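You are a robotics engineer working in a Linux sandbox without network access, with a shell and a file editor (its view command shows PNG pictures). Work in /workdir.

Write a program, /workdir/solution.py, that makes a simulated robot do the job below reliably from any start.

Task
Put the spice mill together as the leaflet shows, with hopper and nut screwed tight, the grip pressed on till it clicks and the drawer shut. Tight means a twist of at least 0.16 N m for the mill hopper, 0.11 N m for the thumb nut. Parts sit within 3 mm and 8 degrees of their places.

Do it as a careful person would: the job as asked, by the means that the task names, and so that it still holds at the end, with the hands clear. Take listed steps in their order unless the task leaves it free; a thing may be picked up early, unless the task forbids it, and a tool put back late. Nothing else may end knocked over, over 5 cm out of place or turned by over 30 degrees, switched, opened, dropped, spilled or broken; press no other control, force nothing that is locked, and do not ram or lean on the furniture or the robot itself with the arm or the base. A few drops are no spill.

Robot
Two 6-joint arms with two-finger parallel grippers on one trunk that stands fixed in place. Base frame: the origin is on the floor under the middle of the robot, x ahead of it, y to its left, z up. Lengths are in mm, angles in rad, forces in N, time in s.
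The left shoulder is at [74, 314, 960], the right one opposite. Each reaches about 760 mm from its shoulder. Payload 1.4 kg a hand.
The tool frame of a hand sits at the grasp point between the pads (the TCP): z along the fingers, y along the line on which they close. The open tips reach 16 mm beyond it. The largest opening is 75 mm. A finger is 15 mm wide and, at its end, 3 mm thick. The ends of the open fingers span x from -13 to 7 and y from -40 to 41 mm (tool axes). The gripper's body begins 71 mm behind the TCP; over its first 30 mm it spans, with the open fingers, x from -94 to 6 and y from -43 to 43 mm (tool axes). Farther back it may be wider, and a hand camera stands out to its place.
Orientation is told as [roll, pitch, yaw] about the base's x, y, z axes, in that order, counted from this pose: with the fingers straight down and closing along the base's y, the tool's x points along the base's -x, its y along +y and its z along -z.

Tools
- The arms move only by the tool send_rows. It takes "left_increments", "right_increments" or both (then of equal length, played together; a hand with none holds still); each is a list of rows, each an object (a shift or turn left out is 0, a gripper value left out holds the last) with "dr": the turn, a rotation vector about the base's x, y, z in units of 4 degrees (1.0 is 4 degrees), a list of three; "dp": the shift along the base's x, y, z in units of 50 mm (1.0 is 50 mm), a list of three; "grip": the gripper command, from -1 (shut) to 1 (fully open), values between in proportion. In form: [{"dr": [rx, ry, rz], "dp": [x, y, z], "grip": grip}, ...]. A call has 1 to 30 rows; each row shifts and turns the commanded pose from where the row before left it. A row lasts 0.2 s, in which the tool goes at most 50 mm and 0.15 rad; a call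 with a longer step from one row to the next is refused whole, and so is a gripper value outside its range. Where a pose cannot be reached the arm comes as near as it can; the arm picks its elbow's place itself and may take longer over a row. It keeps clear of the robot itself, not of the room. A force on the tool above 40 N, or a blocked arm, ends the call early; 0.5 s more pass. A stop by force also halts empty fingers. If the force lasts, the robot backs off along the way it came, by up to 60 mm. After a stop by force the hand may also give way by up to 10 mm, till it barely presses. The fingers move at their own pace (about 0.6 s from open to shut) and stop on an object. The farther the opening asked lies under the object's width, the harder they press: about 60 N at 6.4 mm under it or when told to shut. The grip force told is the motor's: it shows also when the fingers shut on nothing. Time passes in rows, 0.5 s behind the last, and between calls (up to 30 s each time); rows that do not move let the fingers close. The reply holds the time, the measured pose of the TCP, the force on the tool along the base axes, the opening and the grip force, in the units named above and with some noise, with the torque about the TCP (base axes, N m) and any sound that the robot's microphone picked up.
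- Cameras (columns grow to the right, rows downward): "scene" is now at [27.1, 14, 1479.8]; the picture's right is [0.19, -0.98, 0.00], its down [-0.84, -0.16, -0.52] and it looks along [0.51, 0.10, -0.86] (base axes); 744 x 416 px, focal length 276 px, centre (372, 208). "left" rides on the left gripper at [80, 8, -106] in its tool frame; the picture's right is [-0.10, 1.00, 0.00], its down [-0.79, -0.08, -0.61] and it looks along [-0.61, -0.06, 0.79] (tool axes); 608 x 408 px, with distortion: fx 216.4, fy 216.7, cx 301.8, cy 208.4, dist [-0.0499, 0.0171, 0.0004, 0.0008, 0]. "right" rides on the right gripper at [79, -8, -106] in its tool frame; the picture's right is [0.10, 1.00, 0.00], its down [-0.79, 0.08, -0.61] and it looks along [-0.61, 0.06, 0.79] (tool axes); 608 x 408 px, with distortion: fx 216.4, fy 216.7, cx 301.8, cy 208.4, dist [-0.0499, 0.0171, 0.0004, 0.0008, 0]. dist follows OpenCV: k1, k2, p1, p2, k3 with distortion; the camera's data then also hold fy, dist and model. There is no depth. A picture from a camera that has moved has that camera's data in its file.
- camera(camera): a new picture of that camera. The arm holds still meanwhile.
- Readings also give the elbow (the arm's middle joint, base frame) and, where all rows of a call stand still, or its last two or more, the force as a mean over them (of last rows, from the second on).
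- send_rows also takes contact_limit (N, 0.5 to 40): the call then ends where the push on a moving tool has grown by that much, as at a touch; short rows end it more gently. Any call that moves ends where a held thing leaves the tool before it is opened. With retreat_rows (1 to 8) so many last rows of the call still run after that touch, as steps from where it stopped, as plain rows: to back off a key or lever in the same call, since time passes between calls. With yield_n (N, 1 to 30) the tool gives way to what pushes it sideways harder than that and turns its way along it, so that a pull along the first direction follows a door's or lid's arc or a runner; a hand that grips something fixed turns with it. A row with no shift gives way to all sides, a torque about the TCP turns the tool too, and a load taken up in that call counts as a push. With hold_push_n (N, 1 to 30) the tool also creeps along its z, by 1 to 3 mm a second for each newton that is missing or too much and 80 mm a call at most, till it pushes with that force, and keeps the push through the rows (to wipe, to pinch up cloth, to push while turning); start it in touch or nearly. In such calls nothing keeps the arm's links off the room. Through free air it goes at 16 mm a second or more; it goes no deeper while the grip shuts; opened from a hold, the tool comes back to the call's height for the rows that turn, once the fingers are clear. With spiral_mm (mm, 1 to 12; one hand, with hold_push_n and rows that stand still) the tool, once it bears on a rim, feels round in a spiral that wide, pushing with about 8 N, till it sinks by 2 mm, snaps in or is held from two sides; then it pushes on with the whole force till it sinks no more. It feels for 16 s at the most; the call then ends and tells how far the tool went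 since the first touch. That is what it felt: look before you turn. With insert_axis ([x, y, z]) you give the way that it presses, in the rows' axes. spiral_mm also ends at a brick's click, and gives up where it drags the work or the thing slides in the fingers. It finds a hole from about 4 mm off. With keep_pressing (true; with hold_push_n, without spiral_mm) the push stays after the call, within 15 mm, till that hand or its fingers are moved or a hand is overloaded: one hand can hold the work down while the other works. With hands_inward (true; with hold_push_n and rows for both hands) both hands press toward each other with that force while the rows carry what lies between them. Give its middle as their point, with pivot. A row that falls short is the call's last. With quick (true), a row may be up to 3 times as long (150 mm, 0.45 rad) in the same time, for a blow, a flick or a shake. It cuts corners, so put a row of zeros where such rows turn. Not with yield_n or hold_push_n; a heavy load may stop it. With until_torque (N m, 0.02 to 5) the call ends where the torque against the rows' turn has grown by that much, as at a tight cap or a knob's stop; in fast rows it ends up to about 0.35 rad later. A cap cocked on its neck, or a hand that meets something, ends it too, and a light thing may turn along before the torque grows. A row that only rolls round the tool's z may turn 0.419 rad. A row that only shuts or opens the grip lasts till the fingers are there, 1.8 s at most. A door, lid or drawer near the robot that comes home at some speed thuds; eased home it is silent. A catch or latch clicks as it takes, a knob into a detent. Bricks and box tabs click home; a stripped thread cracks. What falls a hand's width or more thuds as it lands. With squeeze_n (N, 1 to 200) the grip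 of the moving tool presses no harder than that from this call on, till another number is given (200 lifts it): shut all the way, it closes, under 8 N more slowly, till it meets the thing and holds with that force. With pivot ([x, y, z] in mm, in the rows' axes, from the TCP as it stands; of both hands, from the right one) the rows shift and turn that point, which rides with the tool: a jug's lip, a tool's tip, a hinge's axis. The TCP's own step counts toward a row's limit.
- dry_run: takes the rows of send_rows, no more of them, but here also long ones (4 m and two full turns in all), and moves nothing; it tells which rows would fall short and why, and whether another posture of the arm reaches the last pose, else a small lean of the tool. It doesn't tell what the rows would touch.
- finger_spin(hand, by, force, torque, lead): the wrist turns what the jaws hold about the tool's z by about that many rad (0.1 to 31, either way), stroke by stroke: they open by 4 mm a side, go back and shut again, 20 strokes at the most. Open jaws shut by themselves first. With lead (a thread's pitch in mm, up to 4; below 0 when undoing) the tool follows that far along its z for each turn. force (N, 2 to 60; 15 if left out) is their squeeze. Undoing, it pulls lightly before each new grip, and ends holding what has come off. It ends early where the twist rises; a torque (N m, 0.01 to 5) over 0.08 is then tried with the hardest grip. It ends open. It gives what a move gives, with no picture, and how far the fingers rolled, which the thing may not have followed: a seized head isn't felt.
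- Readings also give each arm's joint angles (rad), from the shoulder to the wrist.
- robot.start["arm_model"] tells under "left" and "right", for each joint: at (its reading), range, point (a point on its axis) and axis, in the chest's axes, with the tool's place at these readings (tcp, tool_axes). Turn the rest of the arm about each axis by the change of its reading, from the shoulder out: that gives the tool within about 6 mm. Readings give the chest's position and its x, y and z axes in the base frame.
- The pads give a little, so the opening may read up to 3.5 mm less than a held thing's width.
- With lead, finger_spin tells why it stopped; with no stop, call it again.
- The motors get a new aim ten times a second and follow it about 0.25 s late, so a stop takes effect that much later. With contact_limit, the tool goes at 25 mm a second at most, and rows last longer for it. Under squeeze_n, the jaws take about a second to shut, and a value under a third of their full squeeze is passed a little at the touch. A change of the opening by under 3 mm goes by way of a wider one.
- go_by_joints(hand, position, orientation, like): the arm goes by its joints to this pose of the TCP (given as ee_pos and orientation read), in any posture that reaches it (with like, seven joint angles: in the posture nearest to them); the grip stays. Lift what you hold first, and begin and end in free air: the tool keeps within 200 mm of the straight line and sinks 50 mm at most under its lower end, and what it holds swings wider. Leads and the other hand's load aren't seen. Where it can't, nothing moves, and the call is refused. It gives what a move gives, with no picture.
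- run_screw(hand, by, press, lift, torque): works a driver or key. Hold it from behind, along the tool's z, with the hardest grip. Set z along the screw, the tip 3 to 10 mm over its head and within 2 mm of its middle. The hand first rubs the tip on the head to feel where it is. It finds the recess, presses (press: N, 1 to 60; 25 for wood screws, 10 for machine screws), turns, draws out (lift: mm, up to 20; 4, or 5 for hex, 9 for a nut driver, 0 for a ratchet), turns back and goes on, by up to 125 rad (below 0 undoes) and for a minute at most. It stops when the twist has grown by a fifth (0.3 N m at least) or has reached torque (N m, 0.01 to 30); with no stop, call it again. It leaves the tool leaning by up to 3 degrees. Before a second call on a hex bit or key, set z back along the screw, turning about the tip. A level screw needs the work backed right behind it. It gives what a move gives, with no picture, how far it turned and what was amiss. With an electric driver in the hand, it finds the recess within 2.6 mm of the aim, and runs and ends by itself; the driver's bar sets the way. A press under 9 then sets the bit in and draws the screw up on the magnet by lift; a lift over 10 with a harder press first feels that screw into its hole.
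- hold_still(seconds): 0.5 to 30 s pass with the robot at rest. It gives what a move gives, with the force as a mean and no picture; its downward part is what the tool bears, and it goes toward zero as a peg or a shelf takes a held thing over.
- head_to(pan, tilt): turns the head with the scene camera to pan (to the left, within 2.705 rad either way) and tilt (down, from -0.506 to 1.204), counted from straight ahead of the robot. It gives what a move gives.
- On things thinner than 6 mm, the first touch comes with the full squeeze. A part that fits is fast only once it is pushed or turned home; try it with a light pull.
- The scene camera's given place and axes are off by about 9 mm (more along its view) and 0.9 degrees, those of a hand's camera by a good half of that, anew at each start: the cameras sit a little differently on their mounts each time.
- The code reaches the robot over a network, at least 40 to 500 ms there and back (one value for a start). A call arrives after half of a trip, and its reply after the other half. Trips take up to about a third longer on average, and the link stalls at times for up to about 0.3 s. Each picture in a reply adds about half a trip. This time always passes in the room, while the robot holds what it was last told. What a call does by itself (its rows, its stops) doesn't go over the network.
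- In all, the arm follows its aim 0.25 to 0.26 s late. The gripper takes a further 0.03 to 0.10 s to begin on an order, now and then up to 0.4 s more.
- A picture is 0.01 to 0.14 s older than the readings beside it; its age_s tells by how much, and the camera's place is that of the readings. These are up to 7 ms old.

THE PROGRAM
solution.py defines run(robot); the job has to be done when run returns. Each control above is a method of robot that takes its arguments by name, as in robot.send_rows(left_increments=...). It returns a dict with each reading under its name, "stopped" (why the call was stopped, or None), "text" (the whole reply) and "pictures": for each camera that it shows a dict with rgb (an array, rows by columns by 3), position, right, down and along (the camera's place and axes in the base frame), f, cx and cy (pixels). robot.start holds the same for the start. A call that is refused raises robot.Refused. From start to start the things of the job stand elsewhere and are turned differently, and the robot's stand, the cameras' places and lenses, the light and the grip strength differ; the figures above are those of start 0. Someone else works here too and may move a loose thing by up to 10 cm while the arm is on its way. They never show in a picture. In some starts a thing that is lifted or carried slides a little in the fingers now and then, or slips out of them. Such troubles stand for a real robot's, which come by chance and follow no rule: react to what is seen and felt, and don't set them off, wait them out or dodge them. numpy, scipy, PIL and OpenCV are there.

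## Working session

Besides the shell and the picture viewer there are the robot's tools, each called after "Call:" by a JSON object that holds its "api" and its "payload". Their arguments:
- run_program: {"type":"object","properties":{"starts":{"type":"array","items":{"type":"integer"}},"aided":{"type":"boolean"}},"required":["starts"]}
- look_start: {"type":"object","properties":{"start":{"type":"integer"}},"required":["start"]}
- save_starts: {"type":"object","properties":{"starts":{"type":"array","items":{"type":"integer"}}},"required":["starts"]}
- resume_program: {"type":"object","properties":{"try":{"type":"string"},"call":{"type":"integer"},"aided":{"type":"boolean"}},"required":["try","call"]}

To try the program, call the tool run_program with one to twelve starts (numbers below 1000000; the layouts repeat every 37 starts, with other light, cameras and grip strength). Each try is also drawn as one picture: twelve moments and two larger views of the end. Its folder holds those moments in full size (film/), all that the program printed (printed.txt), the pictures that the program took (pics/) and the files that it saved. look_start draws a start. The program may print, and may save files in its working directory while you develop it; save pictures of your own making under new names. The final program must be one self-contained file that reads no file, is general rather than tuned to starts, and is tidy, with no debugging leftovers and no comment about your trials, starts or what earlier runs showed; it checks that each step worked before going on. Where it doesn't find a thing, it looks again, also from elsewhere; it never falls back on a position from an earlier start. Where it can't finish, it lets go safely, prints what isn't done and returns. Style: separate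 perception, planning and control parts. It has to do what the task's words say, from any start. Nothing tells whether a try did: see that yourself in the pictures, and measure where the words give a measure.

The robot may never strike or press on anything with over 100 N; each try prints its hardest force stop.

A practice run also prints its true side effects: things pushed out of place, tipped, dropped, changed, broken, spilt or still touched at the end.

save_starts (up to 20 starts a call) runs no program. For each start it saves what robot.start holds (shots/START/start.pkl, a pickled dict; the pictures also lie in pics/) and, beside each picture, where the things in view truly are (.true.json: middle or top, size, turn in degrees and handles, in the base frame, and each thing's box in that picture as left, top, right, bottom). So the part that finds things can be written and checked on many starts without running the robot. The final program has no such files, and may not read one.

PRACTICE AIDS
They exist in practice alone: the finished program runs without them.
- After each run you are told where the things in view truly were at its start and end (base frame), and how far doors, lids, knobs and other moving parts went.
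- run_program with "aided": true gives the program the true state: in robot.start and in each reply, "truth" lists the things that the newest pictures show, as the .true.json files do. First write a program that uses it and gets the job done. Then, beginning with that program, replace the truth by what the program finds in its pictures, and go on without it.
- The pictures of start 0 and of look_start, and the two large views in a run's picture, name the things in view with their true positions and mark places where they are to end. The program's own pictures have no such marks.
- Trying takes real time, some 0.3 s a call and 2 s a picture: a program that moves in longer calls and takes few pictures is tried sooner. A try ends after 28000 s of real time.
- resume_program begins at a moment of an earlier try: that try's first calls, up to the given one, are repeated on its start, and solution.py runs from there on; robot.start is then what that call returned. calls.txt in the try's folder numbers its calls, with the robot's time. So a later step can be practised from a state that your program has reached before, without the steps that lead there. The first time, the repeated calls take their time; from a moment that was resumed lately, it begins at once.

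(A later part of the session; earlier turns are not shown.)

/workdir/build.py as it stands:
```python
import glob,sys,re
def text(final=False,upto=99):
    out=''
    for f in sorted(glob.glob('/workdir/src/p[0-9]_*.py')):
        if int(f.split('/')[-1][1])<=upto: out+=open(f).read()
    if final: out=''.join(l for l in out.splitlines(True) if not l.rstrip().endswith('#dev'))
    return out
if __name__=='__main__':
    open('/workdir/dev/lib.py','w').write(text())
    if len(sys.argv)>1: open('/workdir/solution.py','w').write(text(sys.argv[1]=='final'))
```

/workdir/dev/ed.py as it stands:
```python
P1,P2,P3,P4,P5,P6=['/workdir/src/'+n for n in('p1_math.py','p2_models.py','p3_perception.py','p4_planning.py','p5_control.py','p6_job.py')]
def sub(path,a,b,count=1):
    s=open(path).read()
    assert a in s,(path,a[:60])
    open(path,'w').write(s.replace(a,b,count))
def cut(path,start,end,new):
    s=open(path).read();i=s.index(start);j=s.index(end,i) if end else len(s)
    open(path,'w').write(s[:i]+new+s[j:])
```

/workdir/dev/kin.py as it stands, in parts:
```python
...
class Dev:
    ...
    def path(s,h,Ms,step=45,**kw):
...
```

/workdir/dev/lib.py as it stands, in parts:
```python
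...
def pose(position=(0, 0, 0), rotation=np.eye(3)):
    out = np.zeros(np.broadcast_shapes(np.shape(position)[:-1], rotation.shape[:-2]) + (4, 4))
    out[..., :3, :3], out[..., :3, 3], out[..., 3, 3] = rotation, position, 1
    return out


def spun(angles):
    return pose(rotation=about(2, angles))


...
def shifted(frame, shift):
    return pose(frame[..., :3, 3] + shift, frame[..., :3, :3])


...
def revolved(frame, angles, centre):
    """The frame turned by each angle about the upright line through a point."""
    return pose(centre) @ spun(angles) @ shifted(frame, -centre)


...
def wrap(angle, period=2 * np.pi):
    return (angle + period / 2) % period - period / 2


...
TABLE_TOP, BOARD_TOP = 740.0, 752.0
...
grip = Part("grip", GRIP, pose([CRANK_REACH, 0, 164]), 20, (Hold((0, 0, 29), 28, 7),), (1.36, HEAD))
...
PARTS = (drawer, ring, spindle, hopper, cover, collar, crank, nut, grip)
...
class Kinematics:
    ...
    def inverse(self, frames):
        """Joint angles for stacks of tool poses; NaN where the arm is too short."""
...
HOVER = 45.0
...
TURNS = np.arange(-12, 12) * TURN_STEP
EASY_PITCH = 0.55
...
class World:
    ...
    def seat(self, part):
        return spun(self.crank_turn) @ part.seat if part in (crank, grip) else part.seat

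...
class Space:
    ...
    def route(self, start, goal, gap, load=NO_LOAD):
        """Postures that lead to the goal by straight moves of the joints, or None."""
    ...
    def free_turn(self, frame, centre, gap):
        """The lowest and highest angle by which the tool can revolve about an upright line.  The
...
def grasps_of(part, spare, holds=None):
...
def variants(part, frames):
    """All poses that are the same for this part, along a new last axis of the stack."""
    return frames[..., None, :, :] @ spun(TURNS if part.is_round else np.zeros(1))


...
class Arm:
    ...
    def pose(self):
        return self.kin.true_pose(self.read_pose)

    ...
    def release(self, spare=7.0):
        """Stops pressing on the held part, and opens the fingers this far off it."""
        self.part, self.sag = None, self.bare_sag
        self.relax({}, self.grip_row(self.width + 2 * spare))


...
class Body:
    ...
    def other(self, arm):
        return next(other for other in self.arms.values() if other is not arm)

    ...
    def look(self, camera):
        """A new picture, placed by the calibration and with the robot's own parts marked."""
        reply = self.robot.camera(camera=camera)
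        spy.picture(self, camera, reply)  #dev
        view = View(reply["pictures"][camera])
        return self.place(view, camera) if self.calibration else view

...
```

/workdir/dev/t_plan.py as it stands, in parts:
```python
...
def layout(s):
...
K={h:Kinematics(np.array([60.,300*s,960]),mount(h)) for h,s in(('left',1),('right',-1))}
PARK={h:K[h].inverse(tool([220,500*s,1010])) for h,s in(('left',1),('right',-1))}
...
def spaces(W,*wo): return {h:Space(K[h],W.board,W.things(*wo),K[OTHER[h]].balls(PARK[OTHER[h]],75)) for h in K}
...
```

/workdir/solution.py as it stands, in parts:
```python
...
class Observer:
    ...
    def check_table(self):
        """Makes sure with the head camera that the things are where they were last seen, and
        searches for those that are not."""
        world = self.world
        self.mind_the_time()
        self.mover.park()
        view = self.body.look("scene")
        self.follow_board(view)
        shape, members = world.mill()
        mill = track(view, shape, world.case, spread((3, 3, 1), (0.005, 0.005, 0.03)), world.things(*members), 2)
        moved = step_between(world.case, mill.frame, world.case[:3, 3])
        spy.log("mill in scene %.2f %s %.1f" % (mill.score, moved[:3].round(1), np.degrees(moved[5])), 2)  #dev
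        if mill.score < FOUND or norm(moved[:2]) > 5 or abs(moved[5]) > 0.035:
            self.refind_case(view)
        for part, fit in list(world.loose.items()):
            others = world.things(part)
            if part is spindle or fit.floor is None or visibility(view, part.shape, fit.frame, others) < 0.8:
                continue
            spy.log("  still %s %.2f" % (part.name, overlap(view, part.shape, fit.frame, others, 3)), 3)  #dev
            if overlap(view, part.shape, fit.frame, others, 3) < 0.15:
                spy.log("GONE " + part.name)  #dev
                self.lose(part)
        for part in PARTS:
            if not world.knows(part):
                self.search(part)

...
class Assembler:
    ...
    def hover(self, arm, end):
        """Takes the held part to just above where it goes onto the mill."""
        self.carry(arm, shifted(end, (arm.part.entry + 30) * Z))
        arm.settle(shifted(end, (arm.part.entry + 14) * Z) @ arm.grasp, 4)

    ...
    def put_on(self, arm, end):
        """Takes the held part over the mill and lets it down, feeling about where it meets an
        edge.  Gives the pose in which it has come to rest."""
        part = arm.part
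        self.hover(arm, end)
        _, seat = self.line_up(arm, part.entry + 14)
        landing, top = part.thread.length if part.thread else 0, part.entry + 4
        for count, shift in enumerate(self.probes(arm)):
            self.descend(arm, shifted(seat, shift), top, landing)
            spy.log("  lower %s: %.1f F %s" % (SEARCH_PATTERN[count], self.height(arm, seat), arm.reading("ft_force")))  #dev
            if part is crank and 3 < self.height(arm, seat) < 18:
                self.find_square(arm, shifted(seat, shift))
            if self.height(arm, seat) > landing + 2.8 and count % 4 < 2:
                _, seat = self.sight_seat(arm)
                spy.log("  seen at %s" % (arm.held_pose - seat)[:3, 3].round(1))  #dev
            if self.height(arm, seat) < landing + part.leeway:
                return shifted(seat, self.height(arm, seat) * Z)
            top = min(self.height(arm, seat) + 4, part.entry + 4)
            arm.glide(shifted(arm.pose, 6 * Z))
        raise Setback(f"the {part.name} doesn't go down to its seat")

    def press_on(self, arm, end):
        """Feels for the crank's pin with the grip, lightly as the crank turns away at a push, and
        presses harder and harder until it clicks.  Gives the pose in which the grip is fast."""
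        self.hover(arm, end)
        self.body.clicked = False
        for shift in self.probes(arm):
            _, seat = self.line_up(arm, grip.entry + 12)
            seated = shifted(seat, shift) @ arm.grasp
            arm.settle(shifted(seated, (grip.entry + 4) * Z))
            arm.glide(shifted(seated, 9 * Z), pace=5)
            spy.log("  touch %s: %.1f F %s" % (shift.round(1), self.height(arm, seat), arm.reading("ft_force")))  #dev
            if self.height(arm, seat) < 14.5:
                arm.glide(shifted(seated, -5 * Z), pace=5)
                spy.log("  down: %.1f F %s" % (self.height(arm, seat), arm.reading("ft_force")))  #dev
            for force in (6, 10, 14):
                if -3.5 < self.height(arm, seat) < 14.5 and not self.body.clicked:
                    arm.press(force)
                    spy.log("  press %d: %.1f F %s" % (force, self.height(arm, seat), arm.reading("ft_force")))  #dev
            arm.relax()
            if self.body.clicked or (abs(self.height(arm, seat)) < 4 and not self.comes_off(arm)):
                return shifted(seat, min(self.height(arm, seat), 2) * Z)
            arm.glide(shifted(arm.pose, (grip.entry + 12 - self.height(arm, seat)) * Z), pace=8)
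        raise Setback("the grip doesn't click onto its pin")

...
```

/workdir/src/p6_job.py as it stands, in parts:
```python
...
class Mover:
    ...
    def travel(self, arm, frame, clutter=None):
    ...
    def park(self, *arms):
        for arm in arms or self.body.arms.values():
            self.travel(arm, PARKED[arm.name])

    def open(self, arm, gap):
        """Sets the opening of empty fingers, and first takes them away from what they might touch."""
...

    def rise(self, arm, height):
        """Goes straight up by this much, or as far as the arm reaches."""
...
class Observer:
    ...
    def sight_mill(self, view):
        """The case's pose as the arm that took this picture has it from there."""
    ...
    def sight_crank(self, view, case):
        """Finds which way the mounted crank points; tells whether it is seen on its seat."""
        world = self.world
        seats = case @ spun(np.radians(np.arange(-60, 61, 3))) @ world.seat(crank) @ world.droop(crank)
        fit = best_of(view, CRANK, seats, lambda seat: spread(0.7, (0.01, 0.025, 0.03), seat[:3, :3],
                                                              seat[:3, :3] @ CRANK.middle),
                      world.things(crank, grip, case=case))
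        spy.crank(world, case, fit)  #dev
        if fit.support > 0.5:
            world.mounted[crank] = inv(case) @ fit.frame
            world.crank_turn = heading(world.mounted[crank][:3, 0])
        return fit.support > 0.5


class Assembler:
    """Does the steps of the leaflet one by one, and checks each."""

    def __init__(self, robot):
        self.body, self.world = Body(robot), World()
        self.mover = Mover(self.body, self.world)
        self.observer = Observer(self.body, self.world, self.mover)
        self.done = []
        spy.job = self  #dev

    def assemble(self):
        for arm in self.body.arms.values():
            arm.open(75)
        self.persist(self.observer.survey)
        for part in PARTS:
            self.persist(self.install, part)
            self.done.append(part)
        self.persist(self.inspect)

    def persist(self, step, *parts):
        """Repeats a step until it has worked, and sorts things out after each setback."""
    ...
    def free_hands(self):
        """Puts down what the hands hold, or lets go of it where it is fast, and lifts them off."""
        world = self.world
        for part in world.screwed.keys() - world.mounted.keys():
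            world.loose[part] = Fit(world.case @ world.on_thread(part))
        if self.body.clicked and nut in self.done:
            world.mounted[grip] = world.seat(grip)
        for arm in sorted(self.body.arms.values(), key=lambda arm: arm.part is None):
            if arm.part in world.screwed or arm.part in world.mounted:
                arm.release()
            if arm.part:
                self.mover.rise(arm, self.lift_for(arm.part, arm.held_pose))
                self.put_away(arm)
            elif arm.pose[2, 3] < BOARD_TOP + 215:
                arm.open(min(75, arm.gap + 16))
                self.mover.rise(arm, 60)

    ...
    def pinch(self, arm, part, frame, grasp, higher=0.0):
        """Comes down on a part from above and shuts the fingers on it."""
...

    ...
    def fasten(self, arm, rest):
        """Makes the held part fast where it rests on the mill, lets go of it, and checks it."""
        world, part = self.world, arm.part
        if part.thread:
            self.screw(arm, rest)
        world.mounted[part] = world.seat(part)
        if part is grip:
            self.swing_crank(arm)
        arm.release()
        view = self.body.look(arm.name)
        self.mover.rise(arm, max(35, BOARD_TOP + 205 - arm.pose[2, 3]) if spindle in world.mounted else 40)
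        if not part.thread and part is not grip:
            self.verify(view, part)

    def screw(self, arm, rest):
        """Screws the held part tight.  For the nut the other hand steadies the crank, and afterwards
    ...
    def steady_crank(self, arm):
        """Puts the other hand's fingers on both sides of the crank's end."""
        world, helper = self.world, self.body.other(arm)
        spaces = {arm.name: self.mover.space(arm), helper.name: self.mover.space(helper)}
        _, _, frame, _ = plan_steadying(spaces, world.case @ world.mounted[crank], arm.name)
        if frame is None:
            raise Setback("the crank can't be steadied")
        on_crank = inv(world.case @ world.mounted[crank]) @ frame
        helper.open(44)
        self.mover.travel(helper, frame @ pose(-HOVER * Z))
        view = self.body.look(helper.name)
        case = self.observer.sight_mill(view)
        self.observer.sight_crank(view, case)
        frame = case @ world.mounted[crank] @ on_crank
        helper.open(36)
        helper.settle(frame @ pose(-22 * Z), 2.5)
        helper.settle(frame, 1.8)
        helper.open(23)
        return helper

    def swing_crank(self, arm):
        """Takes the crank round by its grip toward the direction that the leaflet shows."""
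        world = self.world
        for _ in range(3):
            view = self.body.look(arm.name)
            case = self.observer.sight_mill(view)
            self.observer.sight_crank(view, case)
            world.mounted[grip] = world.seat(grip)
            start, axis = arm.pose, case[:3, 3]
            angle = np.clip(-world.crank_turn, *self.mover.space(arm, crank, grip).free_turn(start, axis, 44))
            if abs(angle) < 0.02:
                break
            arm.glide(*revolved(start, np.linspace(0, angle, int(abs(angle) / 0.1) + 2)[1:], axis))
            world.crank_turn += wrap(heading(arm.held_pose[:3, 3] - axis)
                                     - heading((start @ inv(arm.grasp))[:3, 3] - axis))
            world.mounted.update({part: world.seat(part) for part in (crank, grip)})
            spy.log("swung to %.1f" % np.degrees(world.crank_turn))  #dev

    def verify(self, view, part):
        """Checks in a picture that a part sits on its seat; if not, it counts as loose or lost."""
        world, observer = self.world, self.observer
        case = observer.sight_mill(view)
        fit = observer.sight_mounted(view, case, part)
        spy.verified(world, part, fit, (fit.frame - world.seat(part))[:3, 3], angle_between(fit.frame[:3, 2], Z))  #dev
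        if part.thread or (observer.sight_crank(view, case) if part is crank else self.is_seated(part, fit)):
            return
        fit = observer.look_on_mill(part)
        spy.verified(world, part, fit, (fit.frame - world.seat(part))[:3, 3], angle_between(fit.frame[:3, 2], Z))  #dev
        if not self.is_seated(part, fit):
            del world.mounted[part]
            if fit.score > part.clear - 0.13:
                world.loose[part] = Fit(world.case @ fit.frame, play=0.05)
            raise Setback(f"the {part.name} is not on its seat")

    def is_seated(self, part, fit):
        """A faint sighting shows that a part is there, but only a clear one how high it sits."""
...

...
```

```bash
cd /workdir && python3 - <<'E'
import sys; sys.path.insert(0,'dev')
from ed import *
s=open(P4).read()
s+='''

def crank_way(world):
    """The angle that takes the crank to the leaflet's direction; from far off, by the robot's side."""
    ways = -world.crank_turn + 2 * np.pi * np.array([-1, 0, 1])
    halfway = world.case @ spun(-ways / 2) @ grip.seat
    return ways[(abs(ways) + halfway[:, 0, 3] / 100).argmin()]


def plan_swing(spaces, world):
    """The arm and the grasp on the mounted grip that take the crank farthest along its way."""
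    angles = np.linspace(0, crank_way(world), 17)
    frames = world.case @ spun(angles) @ world.seat(grip)
    frames = variants(grip, np.concatenate([shifted(frames[:1], HOVER * Z), frames]))
    best = (0, None, None)
    for (arm, space), grasp in itertools.product(spaces.items(), grasps_of(grip, 9)):
        if 0.2 < grasp.pitch < 1.1:
            costs = np.maximum.accumulate(space.costs(frames @ grasp.frame, grasp.gap))[2:]
            gains = abs(angles[1:, None]) + 1.5 - costs - abs(grasp.pitch - EASY_PITCH)
            turned = replace(grasp, frame=spun(TURNS[gains.max(0).argmax()]) @ grasp.frame)
            best = max(best, (gains.max(), arm, turned), key=lambda option: option[0])
    return best[1:]
'''
open(P4,'w').write(s)
sub(P6,'''            angle = np.clip(-world.crank_turn, *self''','''            angle = np.clip(crank_way(world), *self''')
sub(P6,'''    def verify(self, view, part):''','''    def point_crank(self):
        """Takes new holds on the grip for as long as the crank points elsewhere than on the leaflet."""
        world, mover = self.world, self.mover
        for _ in range(4):
            name, grasp = plan_swing(mover.spaces(crank, grip), world) if abs(world.crank_turn) > 0.1 else (None, None)
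            if name is None:
                return
            spy.log("SWING %s p%.0f from %.0f" % (name, np.degrees(grasp.pitch), np.degrees(world.crank_turn)))  #dev
            arm = self.body.arms[name]
            mover.park(self.body.other(arm))
            mover.open(arm, 50)
            mover.travel(arm, shifted(world.case @ world.seat(grip) @ grasp.frame, HOVER * Z))
            planned, case = world.crank_turn, self.observer.look_at_crank(arm)
            if abs(wrap(world.crank_turn - planned)) < 0.2:
                self.pinch(arm, grip, case @ world.seat(grip), grasp)
                self.swing_crank(arm)
                arm.release()
                mover.rise(arm, HOVER)

    def verify(self, view, part):''')
sub(P6,'''            view = self.body.look(arm.name)
            case = self.observer.sight_mill(view)
            self.observer.sight_crank(view, case)
            world.mounted[grip] = world.seat(grip)
            start, axis = arm.pose, case[:3, 3]
''','''            start, axis = arm.pose, self.observer.look_at_crank(arm)[:3, 3]
''')
sub(P6,'''        view = self.body.look(helper.name)
        case = self.observer.sight_mill(view)
        self.observer.sight_crank(view, case)
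        frame = case @ world.mounted[crank] @ on_crank
''','''        case = self.observer.look_at_crank(helper)
        frame = case @ world.mounted[crank] @ on_crank
''')
sub(P6,'''        return fit.support > 0.5

''','''        return fit.support > 0.5

    def look_at_crank(self, arm):
        """Finds the crank's direction with this hand's camera; gives the case's pose as seen."""
        view = self.body.look(arm.name)
        case = self.sight_mill(view)
        self.sight_crank(view, case)
        if grip in self.world.mounted:
            self.world.mounted[grip] = self.world.seat(grip)
        return case

''')
sub(P6,'''        self.persist(self.inspect)''','''        self.persist(self.point_crank)
        self.persist(self.inspect)''')
sub(P6,'''        arm.release()
        view = self.body.look(arm.name)
        self.mover.rise(arm, max(35, BOARD_TOP + 205 - arm.pose[2, 3]) if spindle in world.mounted else 40)
        if not part.thread and part is not grip:
            self.verify(view, part)
''','''        arm.release()
        view = None if part.thread or part is grip else self.body.look(arm.name)
        self.mover.rise(arm, max(35, BOARD_TOP + 205 - arm.pose[2, 3]) if spindle in world.mounted else 40)
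        if view:
            self.verify(view, part)
''')
sub(P6,'''        if part.thread or (observer.sight_crank(view, case) if part is crank else self.is_seated(part, fit)):''','''        if observer.sight_crank(view, case) if part is crank else self.is_seated(part, fit):''')
sub(P6,'''        """Makes the held part fast where it rests on the mill, lets go of it, and checks it."""''','''        """Makes the held part fast where it rests on the mill and lets go of it.  What hasn't been felt
        to be tight or heard to click is checked by sight."""''')
E
python3 build.py && cat > dev/t_swing.py <<'E'
from t_plan import *
for s in map(int,sys.argv[1:]):
  for t0 in (170,-150,150,90,-90,20,-20):
    W=layout(s);W.loose={};W.crank_turn=np.radians(t0);o='%d %d:'%(s,t0);t=time.time()
    for k in range(4):
        W.mounted={p:W.seat(p) for p in PARTS}
        if abs(W.crank_turn)<0.1: break
        S=spaces(W,crank,grip);h,g=plan_swing(S,W)
        if h is None: o+=' none';break
        F=W.case@W.seat(grip)@g.frame
        r=spaces(W)[h].route(PARK[h],K[h].inverse(shifted(F,HOVER*Z)),50)
        for j in range(3):
            a=np.clip(crank_way(W),*S[h].free_turn(F,W.case[:3,3],44));F=revolved(F,a,W.case[:3,3]);W.crank_turn=wrap(W.crank_turn+a)
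        o+=' %s p%.0f %s>%.0f'%(h,np.degrees(g.pitch),'X' if r is None else '',np.degrees(W.crank_turn))
    print(o,'%.1fs'%(time.time()-t))
E
cd dev && python3 t_swing.py 25 32 3 9
```

```text
25 170: left p60 >-86 right p45 >-2 0.1s
25 -150: left p45 >-62 right p45 >0 0.1s
25 150: left p60 >-114 left p60 >-18 right p45 >0 0.2s
25 90: right p60 >6 right p45 >0 0.1s
25 -90: right p45 >-2 0.1s
25 20: right p45 >0 0.1s
25 -20: right p45 >0 0.1s
32 170: left p60 >-66 right p45 >0 0.1s
32 -150: left p45 >-50 left p45 >0 0.1s
32 150: left p45 >-106 left p60 >0 0.1s
32 90: left p60 >0 0.0s
32 -90: left p45 >0 0.0s
32 20: right p45 >0 0.0s
32 -20: right p45 >0 0.0s
3 170: left p30 >-50 left p30 >0 0.1s
3 -150: left p30 >-10 left p30 >0 0.1s
3 150: left p30 >-62 left p30 >0 0.1s
3 90: left p30 >0 0.1s
3 -90: left p30 >0 0.1s
3 20: left p30 >0 0.1s
3 -20: left p30 >0 0.1s
9 170: right p30 >6 right p30 >0 0.1s
9 -150: right p15 >34 right p30 >0 0.2s
9 150: right p30 >0 0.1s
9 90: right p30 >0 0.1s
9 -90: right p30 >0 0.1s
9 20: right p30 >0 0.1s
9 -20: right p30 >0 0.1s
```

```bash
cd /workdir && python3 - <<'E'
import sys; sys.path.insert(0,'dev')
from ed import *
sub(P6,'''        self.body.clicked = False
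        self.hover(arm, end)
''','''        self.hover(arm, end)
''')
sub(P6,'''        for part in PARTS:
            self.persist(self.install, part)''','''        for part in PARTS:
            self.body.clicked = False
            self.persist(self.install, part)''')
E
python3 build.py dev && python3 dev/names.py | grep -v "unused local"; cat dev/spy.py | head -70; awk 'length>120' solution.py | grep -v '#dev' | head
```

```text
stored, never read set()
lines 2725 longest 119
"""development logging only"""
import numpy as np,pickle,time,cv2
G=None;job=None;truth={};n=0;now=0;calls=0;last=None;LOG=[]
np.set_printoptions(precision=2,suppress=True,linewidth=200)
NM={'drawer':'spice drawer','ring burr':'ring burr','spindle':'burr spindle','hopper':'mill hopper','cover':'hopper cover','collar':'thrust collar','crank':'mill crank','thumb nut':'thumb nut','grip':'crank grip'}
def log(t,level=1):
    s='%4.0fs c%d #%d %s'%(now,calls,n-1,t)
    open('log.txt','a').write('%d %s\n'%(level,s))
def note(r):
    for t in r.get('truth') or []: truth[t['name']]=dict(t,pic=n)
def reply(body,r):
    global now,calls
    now=r['time'];calls+=1
    if r['stopped'] and 'torque' not in r['stopped'] or r.get('heard'): log('STOP %s heard %s'%(r['stopped'],r.get('heard')))
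    with open('calls.pkl','ab') as f: pickle.dump(dict(t=now,c=calls,**{h:dict(cmd=a.command,pose=a.read_pose,F=a.reading('ft_force'),M=a.reading('torque'),gap=a.gap,part=a.part and a.part.name) for h,a in body.arms.items()}),f)
    if now>LIMIT: abort('time')
LIMIT=1400;SETBACKS=5;aborted=False;setbacks=0
def abort(why):
    global aborted
    if not aborted: aborted=True;log('ABORT '+why);raise G['Impasse']('development limit: '+why)
def setback(s):
    global setbacks
    setbacks+=1;log('SETBACK %s'%s)
    if setbacks>=SETBACKS: abort('setbacks')
def picture(body,cam,r):
    global n,last,calls
    note(r);n+=1;calls+=1;last=r['pictures'][cam]
def view(body,cam,v):
    W=job.world
    d=dict(pic=last,cam=cam,frame=v.frame,balls=v.balls,white=v.white,gap=body.arms[cam].gap if cam!='scene' else None,truth=dict(truth),
      board=W.board,case=W.case,table=None,turn=W.crank_turn,loose={p.name:(f.frame,f.floor,f.play) for p,f in W.loose.items()},mounted={p.name:f for p,f in W.mounted.items()},
      arms={h:dict(pose=a.pose,mount=a.kin.mount,errors=a.kin.errors,given=a.kin.given_mount,base=a.kin.given_base,part=a.part and a.part.name,grasp=a.grasp,gap=a.gap) for h,a in body.arms.items()})
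    pickle.dump(d,open('view_%03d.pkl'%(n-1),'wb'))
def tw(W):
    T=truth.get('spice mill case')
    if T is None: return None
    return W.case@G['inv'](G['pose'](np.r_[T['centre'][:2],752],G['about'](2,np.radians(T['yaw'])))@G['pose']([0,5,0]))
def versus(W,p,F):
    t=truth.get(NM[p.name]);M=tw(W)
    if t is None or M is None: return ''
    e=G['apply'](F,p.shape.middle)-G['apply'](M,t['centre'])
    y='' if p.is_round else ' dyaw %.1f'%G['wrap'](np.degrees(G['heading'](F[:3,0])-G['heading'](M[:3,0]))-t['yaw'],360)
    return ' |true%s err %s tilt %s%s'%('' if t['pic']==n-1 else '(old)',e.round(1),t['tilt'],y)
def tilt(F): return np.degrees(np.arccos(np.clip(F[2,2],-1,1)))
def calibrated(body,W,mis):
    T=truth.get('spice mill case');log('calibrated max misfit %.1f mean %.1f case %s'%(mis.max(),mis.mean(),W.case[:3,3].round(1))+(' err %s'%(G['apply'](W.case,G['CASE'].middle)-T['centre']).round(1) if T else ''))
def found(W,p,f,tag):
    if f.frame is None: log('%s %s NONE'%(tag,p.name));return
    log('%s %s %.2f (%.2f) at %s tilt %.0f'%(tag,p.name,f.score,f.support,G['apply'](f.frame,p.shape.middle).round(),tilt(f.frame))+versus(W,p,f.frame))
def move(m):
    T=m.start@m.grasp.frame
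    log('MOVE %s %s %s hold %s pitch %.0f>%.0f gap %.0f cost %.1f to %s'%(m.part.name,m.arm,'mount' if m.mounts else 'ASIDE',m.grasp.hold.point,np.degrees(np.arctan2(-T[2,0],-T[2,2])),np.degrees(m.grasp.pitch),m.grasp.gap,m.cost,m.end[:3,3].round()))
def picked(W,a,miss): log('picked gap %.1f miss %s'%(a.gap,miss.round(1)))
def rel(a,A,B,p):
    c=a.pose[:3,1];h=G['unit'](np.cross(c,[0,0,1]));X=np.array([h,c,np.cross(h,c)]);s=G['step_between'](A,B,G['apply'](A,p.shape.middle))
    return '%s %s'%((X@s[:3]).round(1),np.degrees(X@s[3:]).round(1))
def held(W,a,E,f,s):
    p=a.part;log('held %.2f %s; wide %.2f %s'%(f.score,rel(a,E,f.frame,p),s.score,rel(a,E,s.frame,p))+versus(W,p,f.frame)+' own tilt %.1f'%tilt(f.frame))
def mill(W,a,f):
    s=G['step_between'](W.case,f.frame,G['apply'](W.case,[0,0,130]));log('mill %.2f %s %s'%(f.support,s[:3].round(1),np.degrees(s[3:]).round(2)))
def verified(W,p,f,off,t):
    T=truth.get(NM[p.name]);s=''
    if T: s=' |true foot %.1f (seat %.1f) tilt %s'%(T['foot_top_z'][0]-752,p.seat[2,3],T['tilt'])
    log('VERIFY %s %.2f off %s tilt %.1f'%(p.name,f.score,off.round(1),np.degrees(t))+s)
def crank(W,case,f):
    F=G['inv'](case)@f.frame;T=truth.get('mill crank');C=truth.get('spice mill case')
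    log('crank seen %.2f (%.2f) turn %.1f pin %s'%(f.score,f.support,np.degrees(G['heading'](F[:3,0])),G['apply'](F,[70,0,0]).round(1))+(' |true %.0f'%G['wrap'](T['yaw']-C['yaw'],360) if T and C else ''))
def end(j): import resource;log('END cpu %.0f rss %.0f'%(time.process_time(),resource.getrusage(resource.RUSAGE_SELF).ru_maxrss/1e3))
```

Call:
{"api": "run_program", "payload": {"starts": [248,250,256,257,258,229,241,254,247,222,232,236], "aided": true}}

```text
start 248: the program ran to its end; ended at 735 s after 367 calls; force stops 0; side effects: none; picture: runs/035_start248/film.png
truly, at the start (base frame, mm): spice mill case middle [437.0, 137.0, 796.0], turned -89.0 degrees; spice drawer middle [294.0, -37.0, 774.0], turned -121.0 degrees; ring burr middle [489.0, 364.0, 764.0], turned -44.0 degrees; burr spindle middle [479.0, 298.0, 814.0], turned -89.0 degrees; hopper cover middle [401.0, 476.0, 757.0], turned -139.0 degrees; thrust collar middle [433.0, 327.0, 757.0], turned -37.0 degrees; mill crank middle [520.0, -114.0, 766.0], turned -141.0 degrees; mill hopper middle [341.0, 320.0, 777.0], turned 26.0 degrees; thumb nut middle [279.0, -209.0, 750.0], turned -25.0 degrees; crank grip middle [252.0, 180.0, 771.0], turned -172.0 degrees; pastry board middle [392.0, 137.0, 753.0], turned -89.0 degrees
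truly, at the end (base frame, mm): spice mill case middle [437.0, 137.0, 796.0], turned -89.0 degrees; spice drawer middle [419.0, 137.0, 786.0], turned -89.0 degrees; burr spindle middle [442.0, 137.0, 877.0], turned -85.0 degrees; hopper cover middle [441.0, 137.0, 885.0], turned 105.0 degrees; thrust collar middle [441.0, 137.0, 901.0], turned -44.0 degrees; mill crank middle [445.0, 101.0, 919.0], turned -85.0 degrees; mill hopper middle [442.0, 137.0, 854.0], turned -28.0 degrees; thumb nut middle [588.0, 4.0, 751.0], turned -136.0 degrees; crank grip middle [260.0, 213.0, 771.0], turned -169.0 degrees
Trying again: the fingers shut to 0.0 mm on the thumb nut.
Trying again: the fingers shut to 0.0 mm on the thumb nut.
Trying again: the fingers shut to 4.2 mm on the thumb nut.
Trying again: the fingers shut to 3.9 mm on the thumb nut.
Trying again: the fingers shut to 3.9 mm on the thumb nut.
Not finished: development limit: setbacks. Not done: thumb nut, grip.

start 250: the program ran to its end; ended at 831 s after 404 calls; force stops 0; side effects: none; picture: runs/035_start250/film.png
truly, at the start (base frame, mm): spice mill case middle [469.0, 173.0, 796.0], turned -90.0 degrees; spice drawer middle [424.0, -53.0, 774.0], turned 20.0 degrees; burr spindle middle [514.0, 333.0, 814.0], turned -90.0 degrees; hopper cover middle [404.0, 323.0, 762.0], turned -90.0 degrees; thrust collar middle [342.0, 279.0, 757.0], turned -99.0 degrees; mill crank middle [529.0, -129.0, 766.0], turned -61.0 degrees; mill hopper middle [459.0, 519.0, 771.0], turned 150.0 degrees; thumb nut middle [555.0, -80.0, 762.0], turned 180.0 degrees; crank grip middle [273.0, -62.0, 771.0], turned -33.0 degrees; pastry board middle [424.0, 173.0, 753.0], turned -90.0 degrees
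truly, at the end (base frame, mm): spice mill case middle [470.0, 173.0, 796.0], turned -90.0 degrees; spice drawer middle [452.0, 172.0, 786.0], turned -90.0 degrees; hopper cover middle [475.0, 171.0, 885.0], turned -111.0 degrees; thrust collar middle [475.0, 171.0, 901.0], turned -111.0 degrees; mill crank middle [475.0, 136.0, 921.0], turned -91.0 degrees; mill hopper middle [475.0, 173.0, 854.0], turned 46.0 degrees; thumb nut middle [475.0, 170.0, 933.0], turned 116.0 degrees; crank grip middle [474.0, 100.0, 936.0], turned -29.0 degrees
The spice mill is put together.

start 256: the program ran to its end; ended at 695 s after 376 calls; force stops 0; side effects: none; picture: runs/035_start256/film.png
truly, at the start (base frame, mm): spice mill case middle [434.0, 66.0, 796.0], turned -90.0 degrees; spice drawer middle [345.0, -87.0, 774.0], turned -126.0 degrees; ring burr middle [356.0, 224.0, 764.0], turned -45.0 degrees; burr spindle middle [479.0, 226.0, 814.0], turned -90.0 degrees; hopper cover middle [260.0, 127.0, 762.0], turned 33.0 degrees; thrust collar middle [403.0, 283.0, 757.0], turned -172.0 degrees; mill crank middle [434.0, -272.0, 754.0], turned -172.0 degrees; mill hopper middle [473.0, 370.0, 777.0], turned -138.0 degrees; thumb nut middle [344.0, -289.0, 750.0], turned 134.0 degrees; crank grip middle [472.0, -204.0, 771.0], turned 177.0 degrees; pastry board middle [389.0, 66.0, 753.0], turned -90.0 degrees; mill leaflet middle [696.0, -3.0, 873.0], turned -88.0 degrees
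truly, at the end (base frame, mm): spice mill case middle [434.0, 66.0, 796.0], turned -90.0 degrees; spice drawer middle [416.0, 66.0, 786.0], turned -90.0 degrees; burr spindle middle [439.0, 65.0, 877.0], turned -95.0 degrees; hopper cover middle [439.0, 65.0, 885.0], turned -37.0 degrees; thrust collar middle [439.0, 65.0, 901.0], turned 163.0 degrees; mill crank middle [436.0, 29.0, 919.0], turned -95.0 degrees; mill hopper middle [439.0, 66.0, 854.0], turned -174.0 degrees; thumb nut middle [574.0, 98.0, 752.0], turned 73.0 degrees; crank grip middle [472.0, -204.0, 771.0], turned 177.0 degrees
Trying again: the fingers shut to 0.0 mm on the thumb nut.
Trying again: the fingers shut to 4.2 mm on the thumb nut.
Trying again: the fingers shut to 3.8 mm on the thumb nut.
Trying again: the fingers shut to 0.0 mm on the thumb nut.
Trying again: the fingers shut to 3.8 mm on the thumb nut.
Not finished: development limit: setbacks. Not done: thumb nut, grip.

start 257: the program ran to its end; ended at 779 s after 352 calls; force stops 0; side effects: none; picture: runs/035_start257/film.png
truly, at the start (base frame, mm): spice mill case middle [435.0, 61.0, 796.0], turned -90.0 degrees; spice drawer middle [320.0, -86.0, 774.0], turned -160.0 degrees; ring burr middle [477.0, 397.0, 758.0], turned 53.0 degrees; burr spindle middle [481.0, 221.0, 814.0], turned -90.0 degrees; hopper cover middle [299.0, 138.0, 762.0], turned 57.0 degrees; thrust collar middle [568.0, 352.0, 754.0], turned 25.0 degrees; mill crank middle [509.0, -231.0, 766.0], turned -170.0 degrees; mill hopper middle [421.0, 332.0, 777.0], turned -90.0 degrees; thumb nut middle [289.0, -238.0, 762.0], turned 52.0 degrees; crank grip middle [389.0, -269.0, 759.0], turned -93.0 degrees; pastry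 board middle [390.0, 62.0, 753.0], turned -90.0 degrees; mill leaflet middle [693.0, 66.0, 873.0], turned -90.0 degrees
truly, at the end (base frame, mm): spice mill case middle [436.0, 61.0, 796.0], turned -90.0 degrees; spice drawer middle [418.0, 61.0, 786.0], turned -91.0 degrees; burr spindle middle [441.0, 61.0, 877.0], turned -99.0 degrees; hopper cover middle [441.0, 62.0, 885.0], turned 31.0 degrees; thrust collar middle [441.0, 62.0, 901.0], turned 16.0 degrees; mill crank middle [436.0, 26.0, 919.0], turned -99.0 degrees; mill hopper middle [441.0, 61.0, 854.0], turned -109.0 degrees; thumb nut middle [458.0, 161.0, 763.0], turned 144.0 degrees; crank grip middle [389.0, -269.0, 759.0], turned -93.0 degrees
Trying again: the fingers shut to 0.0 mm on the thumb nut.
Trying again: the fingers shut to 3.8 mm on the thumb nut.
Trying again: the fingers shut to 3.8 mm on the thumb nut.
Trying again: the fingers shut to 3.8 mm on the thumb nut.
Trying again: the fingers shut to 3.8 mm on the thumb nut.
Not finished: development limit: setbacks. Not done: thumb nut, grip.

start 258: the program ran to its end; ended at 865 s after 465 calls; force stops 0; side effects: none; picture: runs/035_start258/film.png
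truly, at the start (base frame, mm): spice mill case middle [505.0, -4.0, 796.0], turned -90.0 degrees; spice drawer middle [407.0, -154.0, 774.0], turned -145.0 degrees; ring burr middle [380.0, 305.0, 764.0], turned -161.0 degrees; burr spindle middle [550.0, 156.0, 814.0], turned -90.0 degrees; hopper cover middle [357.0, 80.0, 762.0], turned -180.0 degrees; thrust collar middle [556.0, 297.0, 757.0], turned -26.0 degrees; mill crank middle [525.0, -339.0, 763.0], turned -73.0 degrees; mill hopper middle [473.0, 193.0, 777.0], turned 153.0 degrees; thumb nut middle [325.0, -251.0, 762.0], turned -1.0 degrees; crank grip middle [546.0, -188.0, 771.0], turned 116.0 degrees; pastry board middle [460.0, -4.0, 753.0], turned -90.0 degrees
truly, at the end (base frame, mm): spice mill case middle [505.0, -4.0, 796.0], turned -90.0 degrees; spice drawer middle [487.0, -5.0, 786.0], turned -90.0 degrees; hopper cover middle [511.0, -5.0, 885.0], turned -173.0 degrees; thrust collar middle [510.0, -5.0, 901.0], turned -119.0 degrees; mill crank middle [510.0, -40.0, 922.0], turned -90.0 degrees; mill hopper middle [510.0, -4.0, 854.0], turned 144.0 degrees; thumb nut middle [510.0, -6.0, 932.0], turned -82.0 degrees; crank grip middle [510.0, -76.0, 937.0], turned 163.0 degrees
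The spice mill is put together.

start 229: the program ran to its end; ended at 1039 s after 558 calls; force stops 0; side effects: none; picture: runs/035_start229/film.png
truly, at the start (base frame, mm): spice mill case middle [469.0, 31.0, 796.0], turned -90.0 degrees; spice drawer middle [507.0, -304.0, 772.0], turned 130.0 degrees; ring burr middle [292.0, 268.0, 764.0], turned -51.0 degrees; burr spindle middle [514.0, 191.0, 814.0], turned -90.0 degrees; hopper cover middle [464.0, 365.0, 758.0], turned 100.0 degrees; thrust collar middle [377.0, 358.0, 753.0], turned -28.0 degrees; mill crank middle [329.0, 96.0, 766.0], turned 54.0 degrees; mill hopper middle [366.0, 221.0, 777.0], turned 166.0 degrees; thumb nut middle [337.0, -301.0, 750.0], turned -35.0 degrees; crank grip middle [424.0, -167.0, 771.0], turned -19.0 degrees; pastry board middle [424.0, 31.0, 753.0], turned -90.0 degrees
truly, at the end (base frame, mm): spice mill case middle [470.0, 31.0, 796.0], turned -90.0 degrees; spice drawer middle [452.0, 31.0, 786.0], turned -90.0 degrees; burr spindle middle [475.0, 30.0, 877.0], turned -98.0 degrees; hopper cover middle [475.0, 30.0, 885.0], turned -17.0 degrees; thrust collar middle [475.0, 30.0, 901.0], turned -124.0 degrees; mill crank middle [475.0, -6.0, 921.0], turned -90.0 degrees; mill hopper middle [475.0, 31.0, 854.0], turned -176.0 degrees; thumb nut middle [475.0, 29.0, 933.0], turned 171.0 degrees; crank grip middle [475.0, -42.0, 936.0], turned 22.0 degrees
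Trying again: the fingers met something on their way down.
The spice mill is put together.

start 241: the program ran to its end; ended at 962 s after 491 calls; force stops 0; side effects: none; picture: runs/035_start241/film.png
truly, at the start (base frame, mm): spice mill case middle [399.0, 173.0, 796.0], turned -90.0 degrees; spice drawer middle [248.0, 32.0, 774.0], turned 48.0 degrees; ring burr middle [275.0, 486.0, 764.0], turned 117.0 degrees; burr spindle middle [444.0, 333.0, 814.0], turned -90.0 degrees; hopper cover middle [375.0, 513.0, 757.0], turned -63.0 degrees; thrust collar middle [238.0, 258.0, 757.0], turned -122.0 degrees; mill crank middle [396.0, -17.0, 766.0], turned 123.0 degrees; mill hopper middle [278.0, 319.0, 777.0], turned 77.0 degrees; thumb nut middle [298.0, -103.0, 762.0], turned 31.0 degrees; crank grip middle [221.0, 193.0, 771.0], turned 54.0 degrees; pastry board middle [354.0, 173.0, 753.0], turned -90.0 degrees
truly, at the end (base frame, mm): spice mill case middle [399.0, 172.0, 796.0], turned -90.0 degrees; spice drawer middle [381.0, 172.0, 786.0], turned -90.0 degrees; hopper cover middle [404.0, 172.0, 885.0], turned -167.0 degrees; thrust collar middle [404.0, 171.0, 901.0], turned -160.0 degrees; mill crank middle [405.0, 136.0, 921.0], turned -89.0 degrees; mill hopper middle [404.0, 172.0, 854.0], turned 0.0 degrees; thumb nut middle [404.0, 170.0, 933.0], turned -134.0 degrees; crank grip middle [406.0, 100.0, 936.0], turned -14.0 degrees; pastry board middle [354.0, 172.0, 753.0], turned -90.0 degrees
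Trying again: the thumb nut slipped out of the fingers.
The spice mill is put together.

start 254: the program ran to its end; ended at 995 s after 552 calls; force stops 0; side effects: none; picture: runs/035_start254/film.png
truly, at the start (base frame, mm): spice mill case middle [540.0, 31.0, 796.0], turned -90.0 degrees; spice drawer middle [396.0, -145.0, 774.0], turned 35.0 degrees; ring burr middle [628.0, 335.0, 764.0], turned 79.0 degrees; burr spindle middle [585.0, 191.0, 814.0], turned -90.0 degrees; hopper cover middle [517.0, 227.0, 762.0], turned -96.0 degrees; thrust collar middle [354.0, 40.0, 757.0], turned -137.0 degrees; mill crank middle [471.0, -224.0, 766.0], turned 61.0 degrees; mill hopper middle [411.0, 342.0, 777.0], turned -12.0 degrees; thumb nut middle [407.0, 102.0, 762.0], turned -50.0 degrees; crank grip middle [564.0, -272.0, 771.0], turned -119.0 degrees; pastry board middle [495.0, 31.0, 753.0], turned -90.0 degrees
truly, at the end (base frame, mm): spice mill case middle [540.0, 31.0, 796.0], turned -90.0 degrees; spice drawer middle [522.0, 31.0, 786.0], turned -90.0 degrees; burr spindle middle [546.0, 30.0, 877.0], turned -98.0 degrees; hopper cover middle [546.0, 31.0, 885.0], turned -122.0 degrees; thrust collar middle [546.0, 31.0, 901.0], turned -156.0 degrees; mill crank middle [546.0, -5.0, 921.0], turned -90.0 degrees; mill hopper middle [545.0, 31.0, 854.0], turned -9.0 degrees; thumb nut middle [546.0, 29.0, 933.0], turned -135.0 degrees; crank grip middle [546.0, -41.0, 937.0], turned -64.0 degrees
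Trying again: the hopper slipped out of the fingers.
The spice mill is put together.

start 247: the program ran to its end; ended at 1097 s after 602 calls; force stops 0; side effects: none; picture: runs/035_start247/film.png
truly, at the start (base frame, mm): spice mill case middle [575.0, -4.0, 796.0], turned -90.0 degrees; spice drawer middle [694.0, -252.0, 774.0], turned 52.0 degrees; ring burr middle [535.0, 247.0, 764.0], turned 78.0 degrees; burr spindle middle [620.0, 156.0, 814.0], turned -90.0 degrees; hopper cover middle [425.0, 175.0, 762.0], turned -72.0 degrees; thrust collar middle [379.0, -25.0, 757.0], turned 63.0 degrees; mill crank middle [433.0, -340.0, 757.0], turned 180.0 degrees; mill hopper middle [576.0, 328.0, 774.0], turned -139.0 degrees; thumb nut middle [385.0, -234.0, 762.0], turned 65.0 degrees; crank grip middle [530.0, -303.0, 771.0], turned -170.0 degrees; pastry board middle [530.0, -4.0, 753.0], turned -90.0 degrees
truly, at the end (base frame, mm): spice mill case middle [576.0, -4.0, 796.0], turned -90.0 degrees; spice drawer middle [559.0, -4.0, 786.0], turned -90.0 degrees; hopper cover middle [581.0, -4.0, 885.0], turned -82.0 degrees; thrust collar middle [581.0, -5.0, 901.0], turned 64.0 degrees; mill crank middle [581.0, -40.0, 922.0], turned -90.0 degrees; mill hopper middle [581.0, -4.0, 854.0], turned 121.0 degrees; thumb nut middle [581.0, -5.0, 933.0], turned -9.0 degrees; crank grip middle [582.0, -76.0, 937.0], turned -79.0 degrees
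Trying again: the right arm stopped: stopped in row 3 (right hand): the held thing left the tool; the commanded pose is now the measured one.
The spice mill is put together.

start 222: the program ran to its end; ended at 935 s after 472 calls; force stops 0; side effects: none; picture: runs/035_start222/film.png
truly, at the start (base frame, mm): spice mill case middle [469.0, 102.0, 796.0], turned -90.0 degrees; spice drawer middle [375.0, -104.0, 774.0], turned 106.0 degrees; ring burr middle [568.0, 323.0, 764.0], turned 32.0 degrees; burr spindle middle [514.0, 262.0, 814.0], turned -90.0 degrees; hopper cover middle [573.0, 419.0, 762.0], turned 40.0 degrees; thrust collar middle [273.0, 277.0, 757.0], turned -122.0 degrees; mill crank middle [427.0, -213.0, 766.0], turned 162.0 degrees; mill hopper middle [397.0, 443.0, 772.0], turned -97.0 degrees; thumb nut middle [500.0, -77.0, 762.0], turned 115.0 degrees; crank grip middle [585.0, -146.0, 771.0], turned -167.0 degrees
truly, at the end (base frame, mm): spice mill case middle [470.0, 102.0, 796.0], turned -91.0 degrees; spice drawer middle [452.0, 102.0, 786.0], turned -91.0 degrees; burr spindle middle [475.0, 101.0, 877.0], turned -98.0 degrees; hopper cover middle [475.0, 102.0, 885.0], turned -6.0 degrees; thrust collar middle [475.0, 102.0, 901.0], turned -95.0 degrees; mill crank middle [475.0, 66.0, 922.0], turned -90.0 degrees; mill hopper middle [475.0, 102.0, 854.0], turned 140.0 degrees; thumb nut middle [475.0, 101.0, 932.0], turned -10.0 degrees; crank grip middle [475.0, 31.0, 937.0], turned -95.0 degrees
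Trying again: the cover slipped out of the fingers.
The spice mill is put together.

start 232: the program ran to its end; ended at 890 s after 468 calls; force stops 0; side effects: none; picture: runs/035_start232/film.png
truly, at the start (base frame, mm): spice mill case middle [469.0, -40.0, 796.0], turned -90.0 degrees; spice drawer middle [426.0, -224.0, 774.0], turned -113.0 degrees; ring burr middle [465.0, 217.0, 764.0], turned 14.0 degrees; burr spindle middle [514.0, 120.0, 814.0], turned -90.0 degrees; hopper cover middle [340.0, 78.0, 762.0], turned 177.0 degrees; thrust collar middle [399.0, 330.0, 746.0], turned -91.0 degrees; mill crank middle [538.0, -302.0, 766.0], turned 153.0 degrees; mill hopper middle [342.0, 248.0, 777.0], turned -132.0 degrees; thumb nut middle [403.0, -310.0, 762.0], turned 29.0 degrees; crank grip middle [396.0, -392.0, 752.0], turned -146.0 degrees; pastry board middle [424.0, -40.0, 753.0], turned -90.0 degrees
truly, at the end (base frame, mm): spice mill case middle [470.0, -40.0, 796.0], turned -90.0 degrees; spice drawer middle [452.0, -39.0, 786.0], turned -90.0 degrees; hopper cover middle [475.0, -40.0, 885.0], turned 150.0 degrees; thrust collar middle [475.0, -40.0, 901.0], turned -143.0 degrees; mill crank middle [475.0, -76.0, 922.0], turned -90.0 degrees; mill hopper middle [475.0, -40.0, 854.0], turned 167.0 degrees; thumb nut middle [475.0, -41.0, 933.0], turned -27.0 degrees; crank grip middle [475.0, -111.0, 937.0], turned 81.0 degrees
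The spice mill is put together.

start 236: the program ran to its end; ended at 924 s after 465 calls; force stops 0; side effects: none; picture: runs/035_start236/film.png
truly, at the start (base frame, mm): spice mill case middle [505.0, -4.0, 796.0], turned -90.0 degrees; spice drawer middle [357.0, -110.0, 774.0], turned 150.0 degrees; ring burr middle [329.0, 282.0, 764.0], turned 43.0 degrees; burr spindle middle [550.0, 156.0, 814.0], turned -90.0 degrees; hopper cover middle [476.0, 192.0, 762.0], turned -30.0 degrees; thrust collar middle [396.0, 330.0, 754.0], turned 179.0 degrees; mill crank middle [598.0, -264.0, 766.0], turned -116.0 degrees; mill hopper middle [530.0, 284.0, 777.0], turned -58.0 degrees; thumb nut middle [444.0, -223.0, 762.0], turned -49.0 degrees; crank grip middle [372.0, -413.0, 753.0], turned -154.0 degrees; pastry board middle [460.0, -4.0, 753.0], turned -90.0 degrees
truly, at the end (base frame, mm): spice mill case middle [505.0, -4.0, 796.0], turned -90.0 degrees; spice drawer middle [487.0, -4.0, 786.0], turned -90.0 degrees; hopper cover middle [510.0, -5.0, 885.0], turned -51.0 degrees; thrust collar middle [510.0, -6.0, 901.0], turned -31.0 degrees; mill crank middle [510.0, -41.0, 921.0], turned -89.0 degrees; mill hopper middle [510.0, -4.0, 854.0], turned -75.0 degrees; thumb nut middle [510.0, -7.0, 933.0], turned -134.0 degrees; crank grip middle [511.0, -77.0, 937.0], turned -127.0 degrees
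The spice mill is put together.
```

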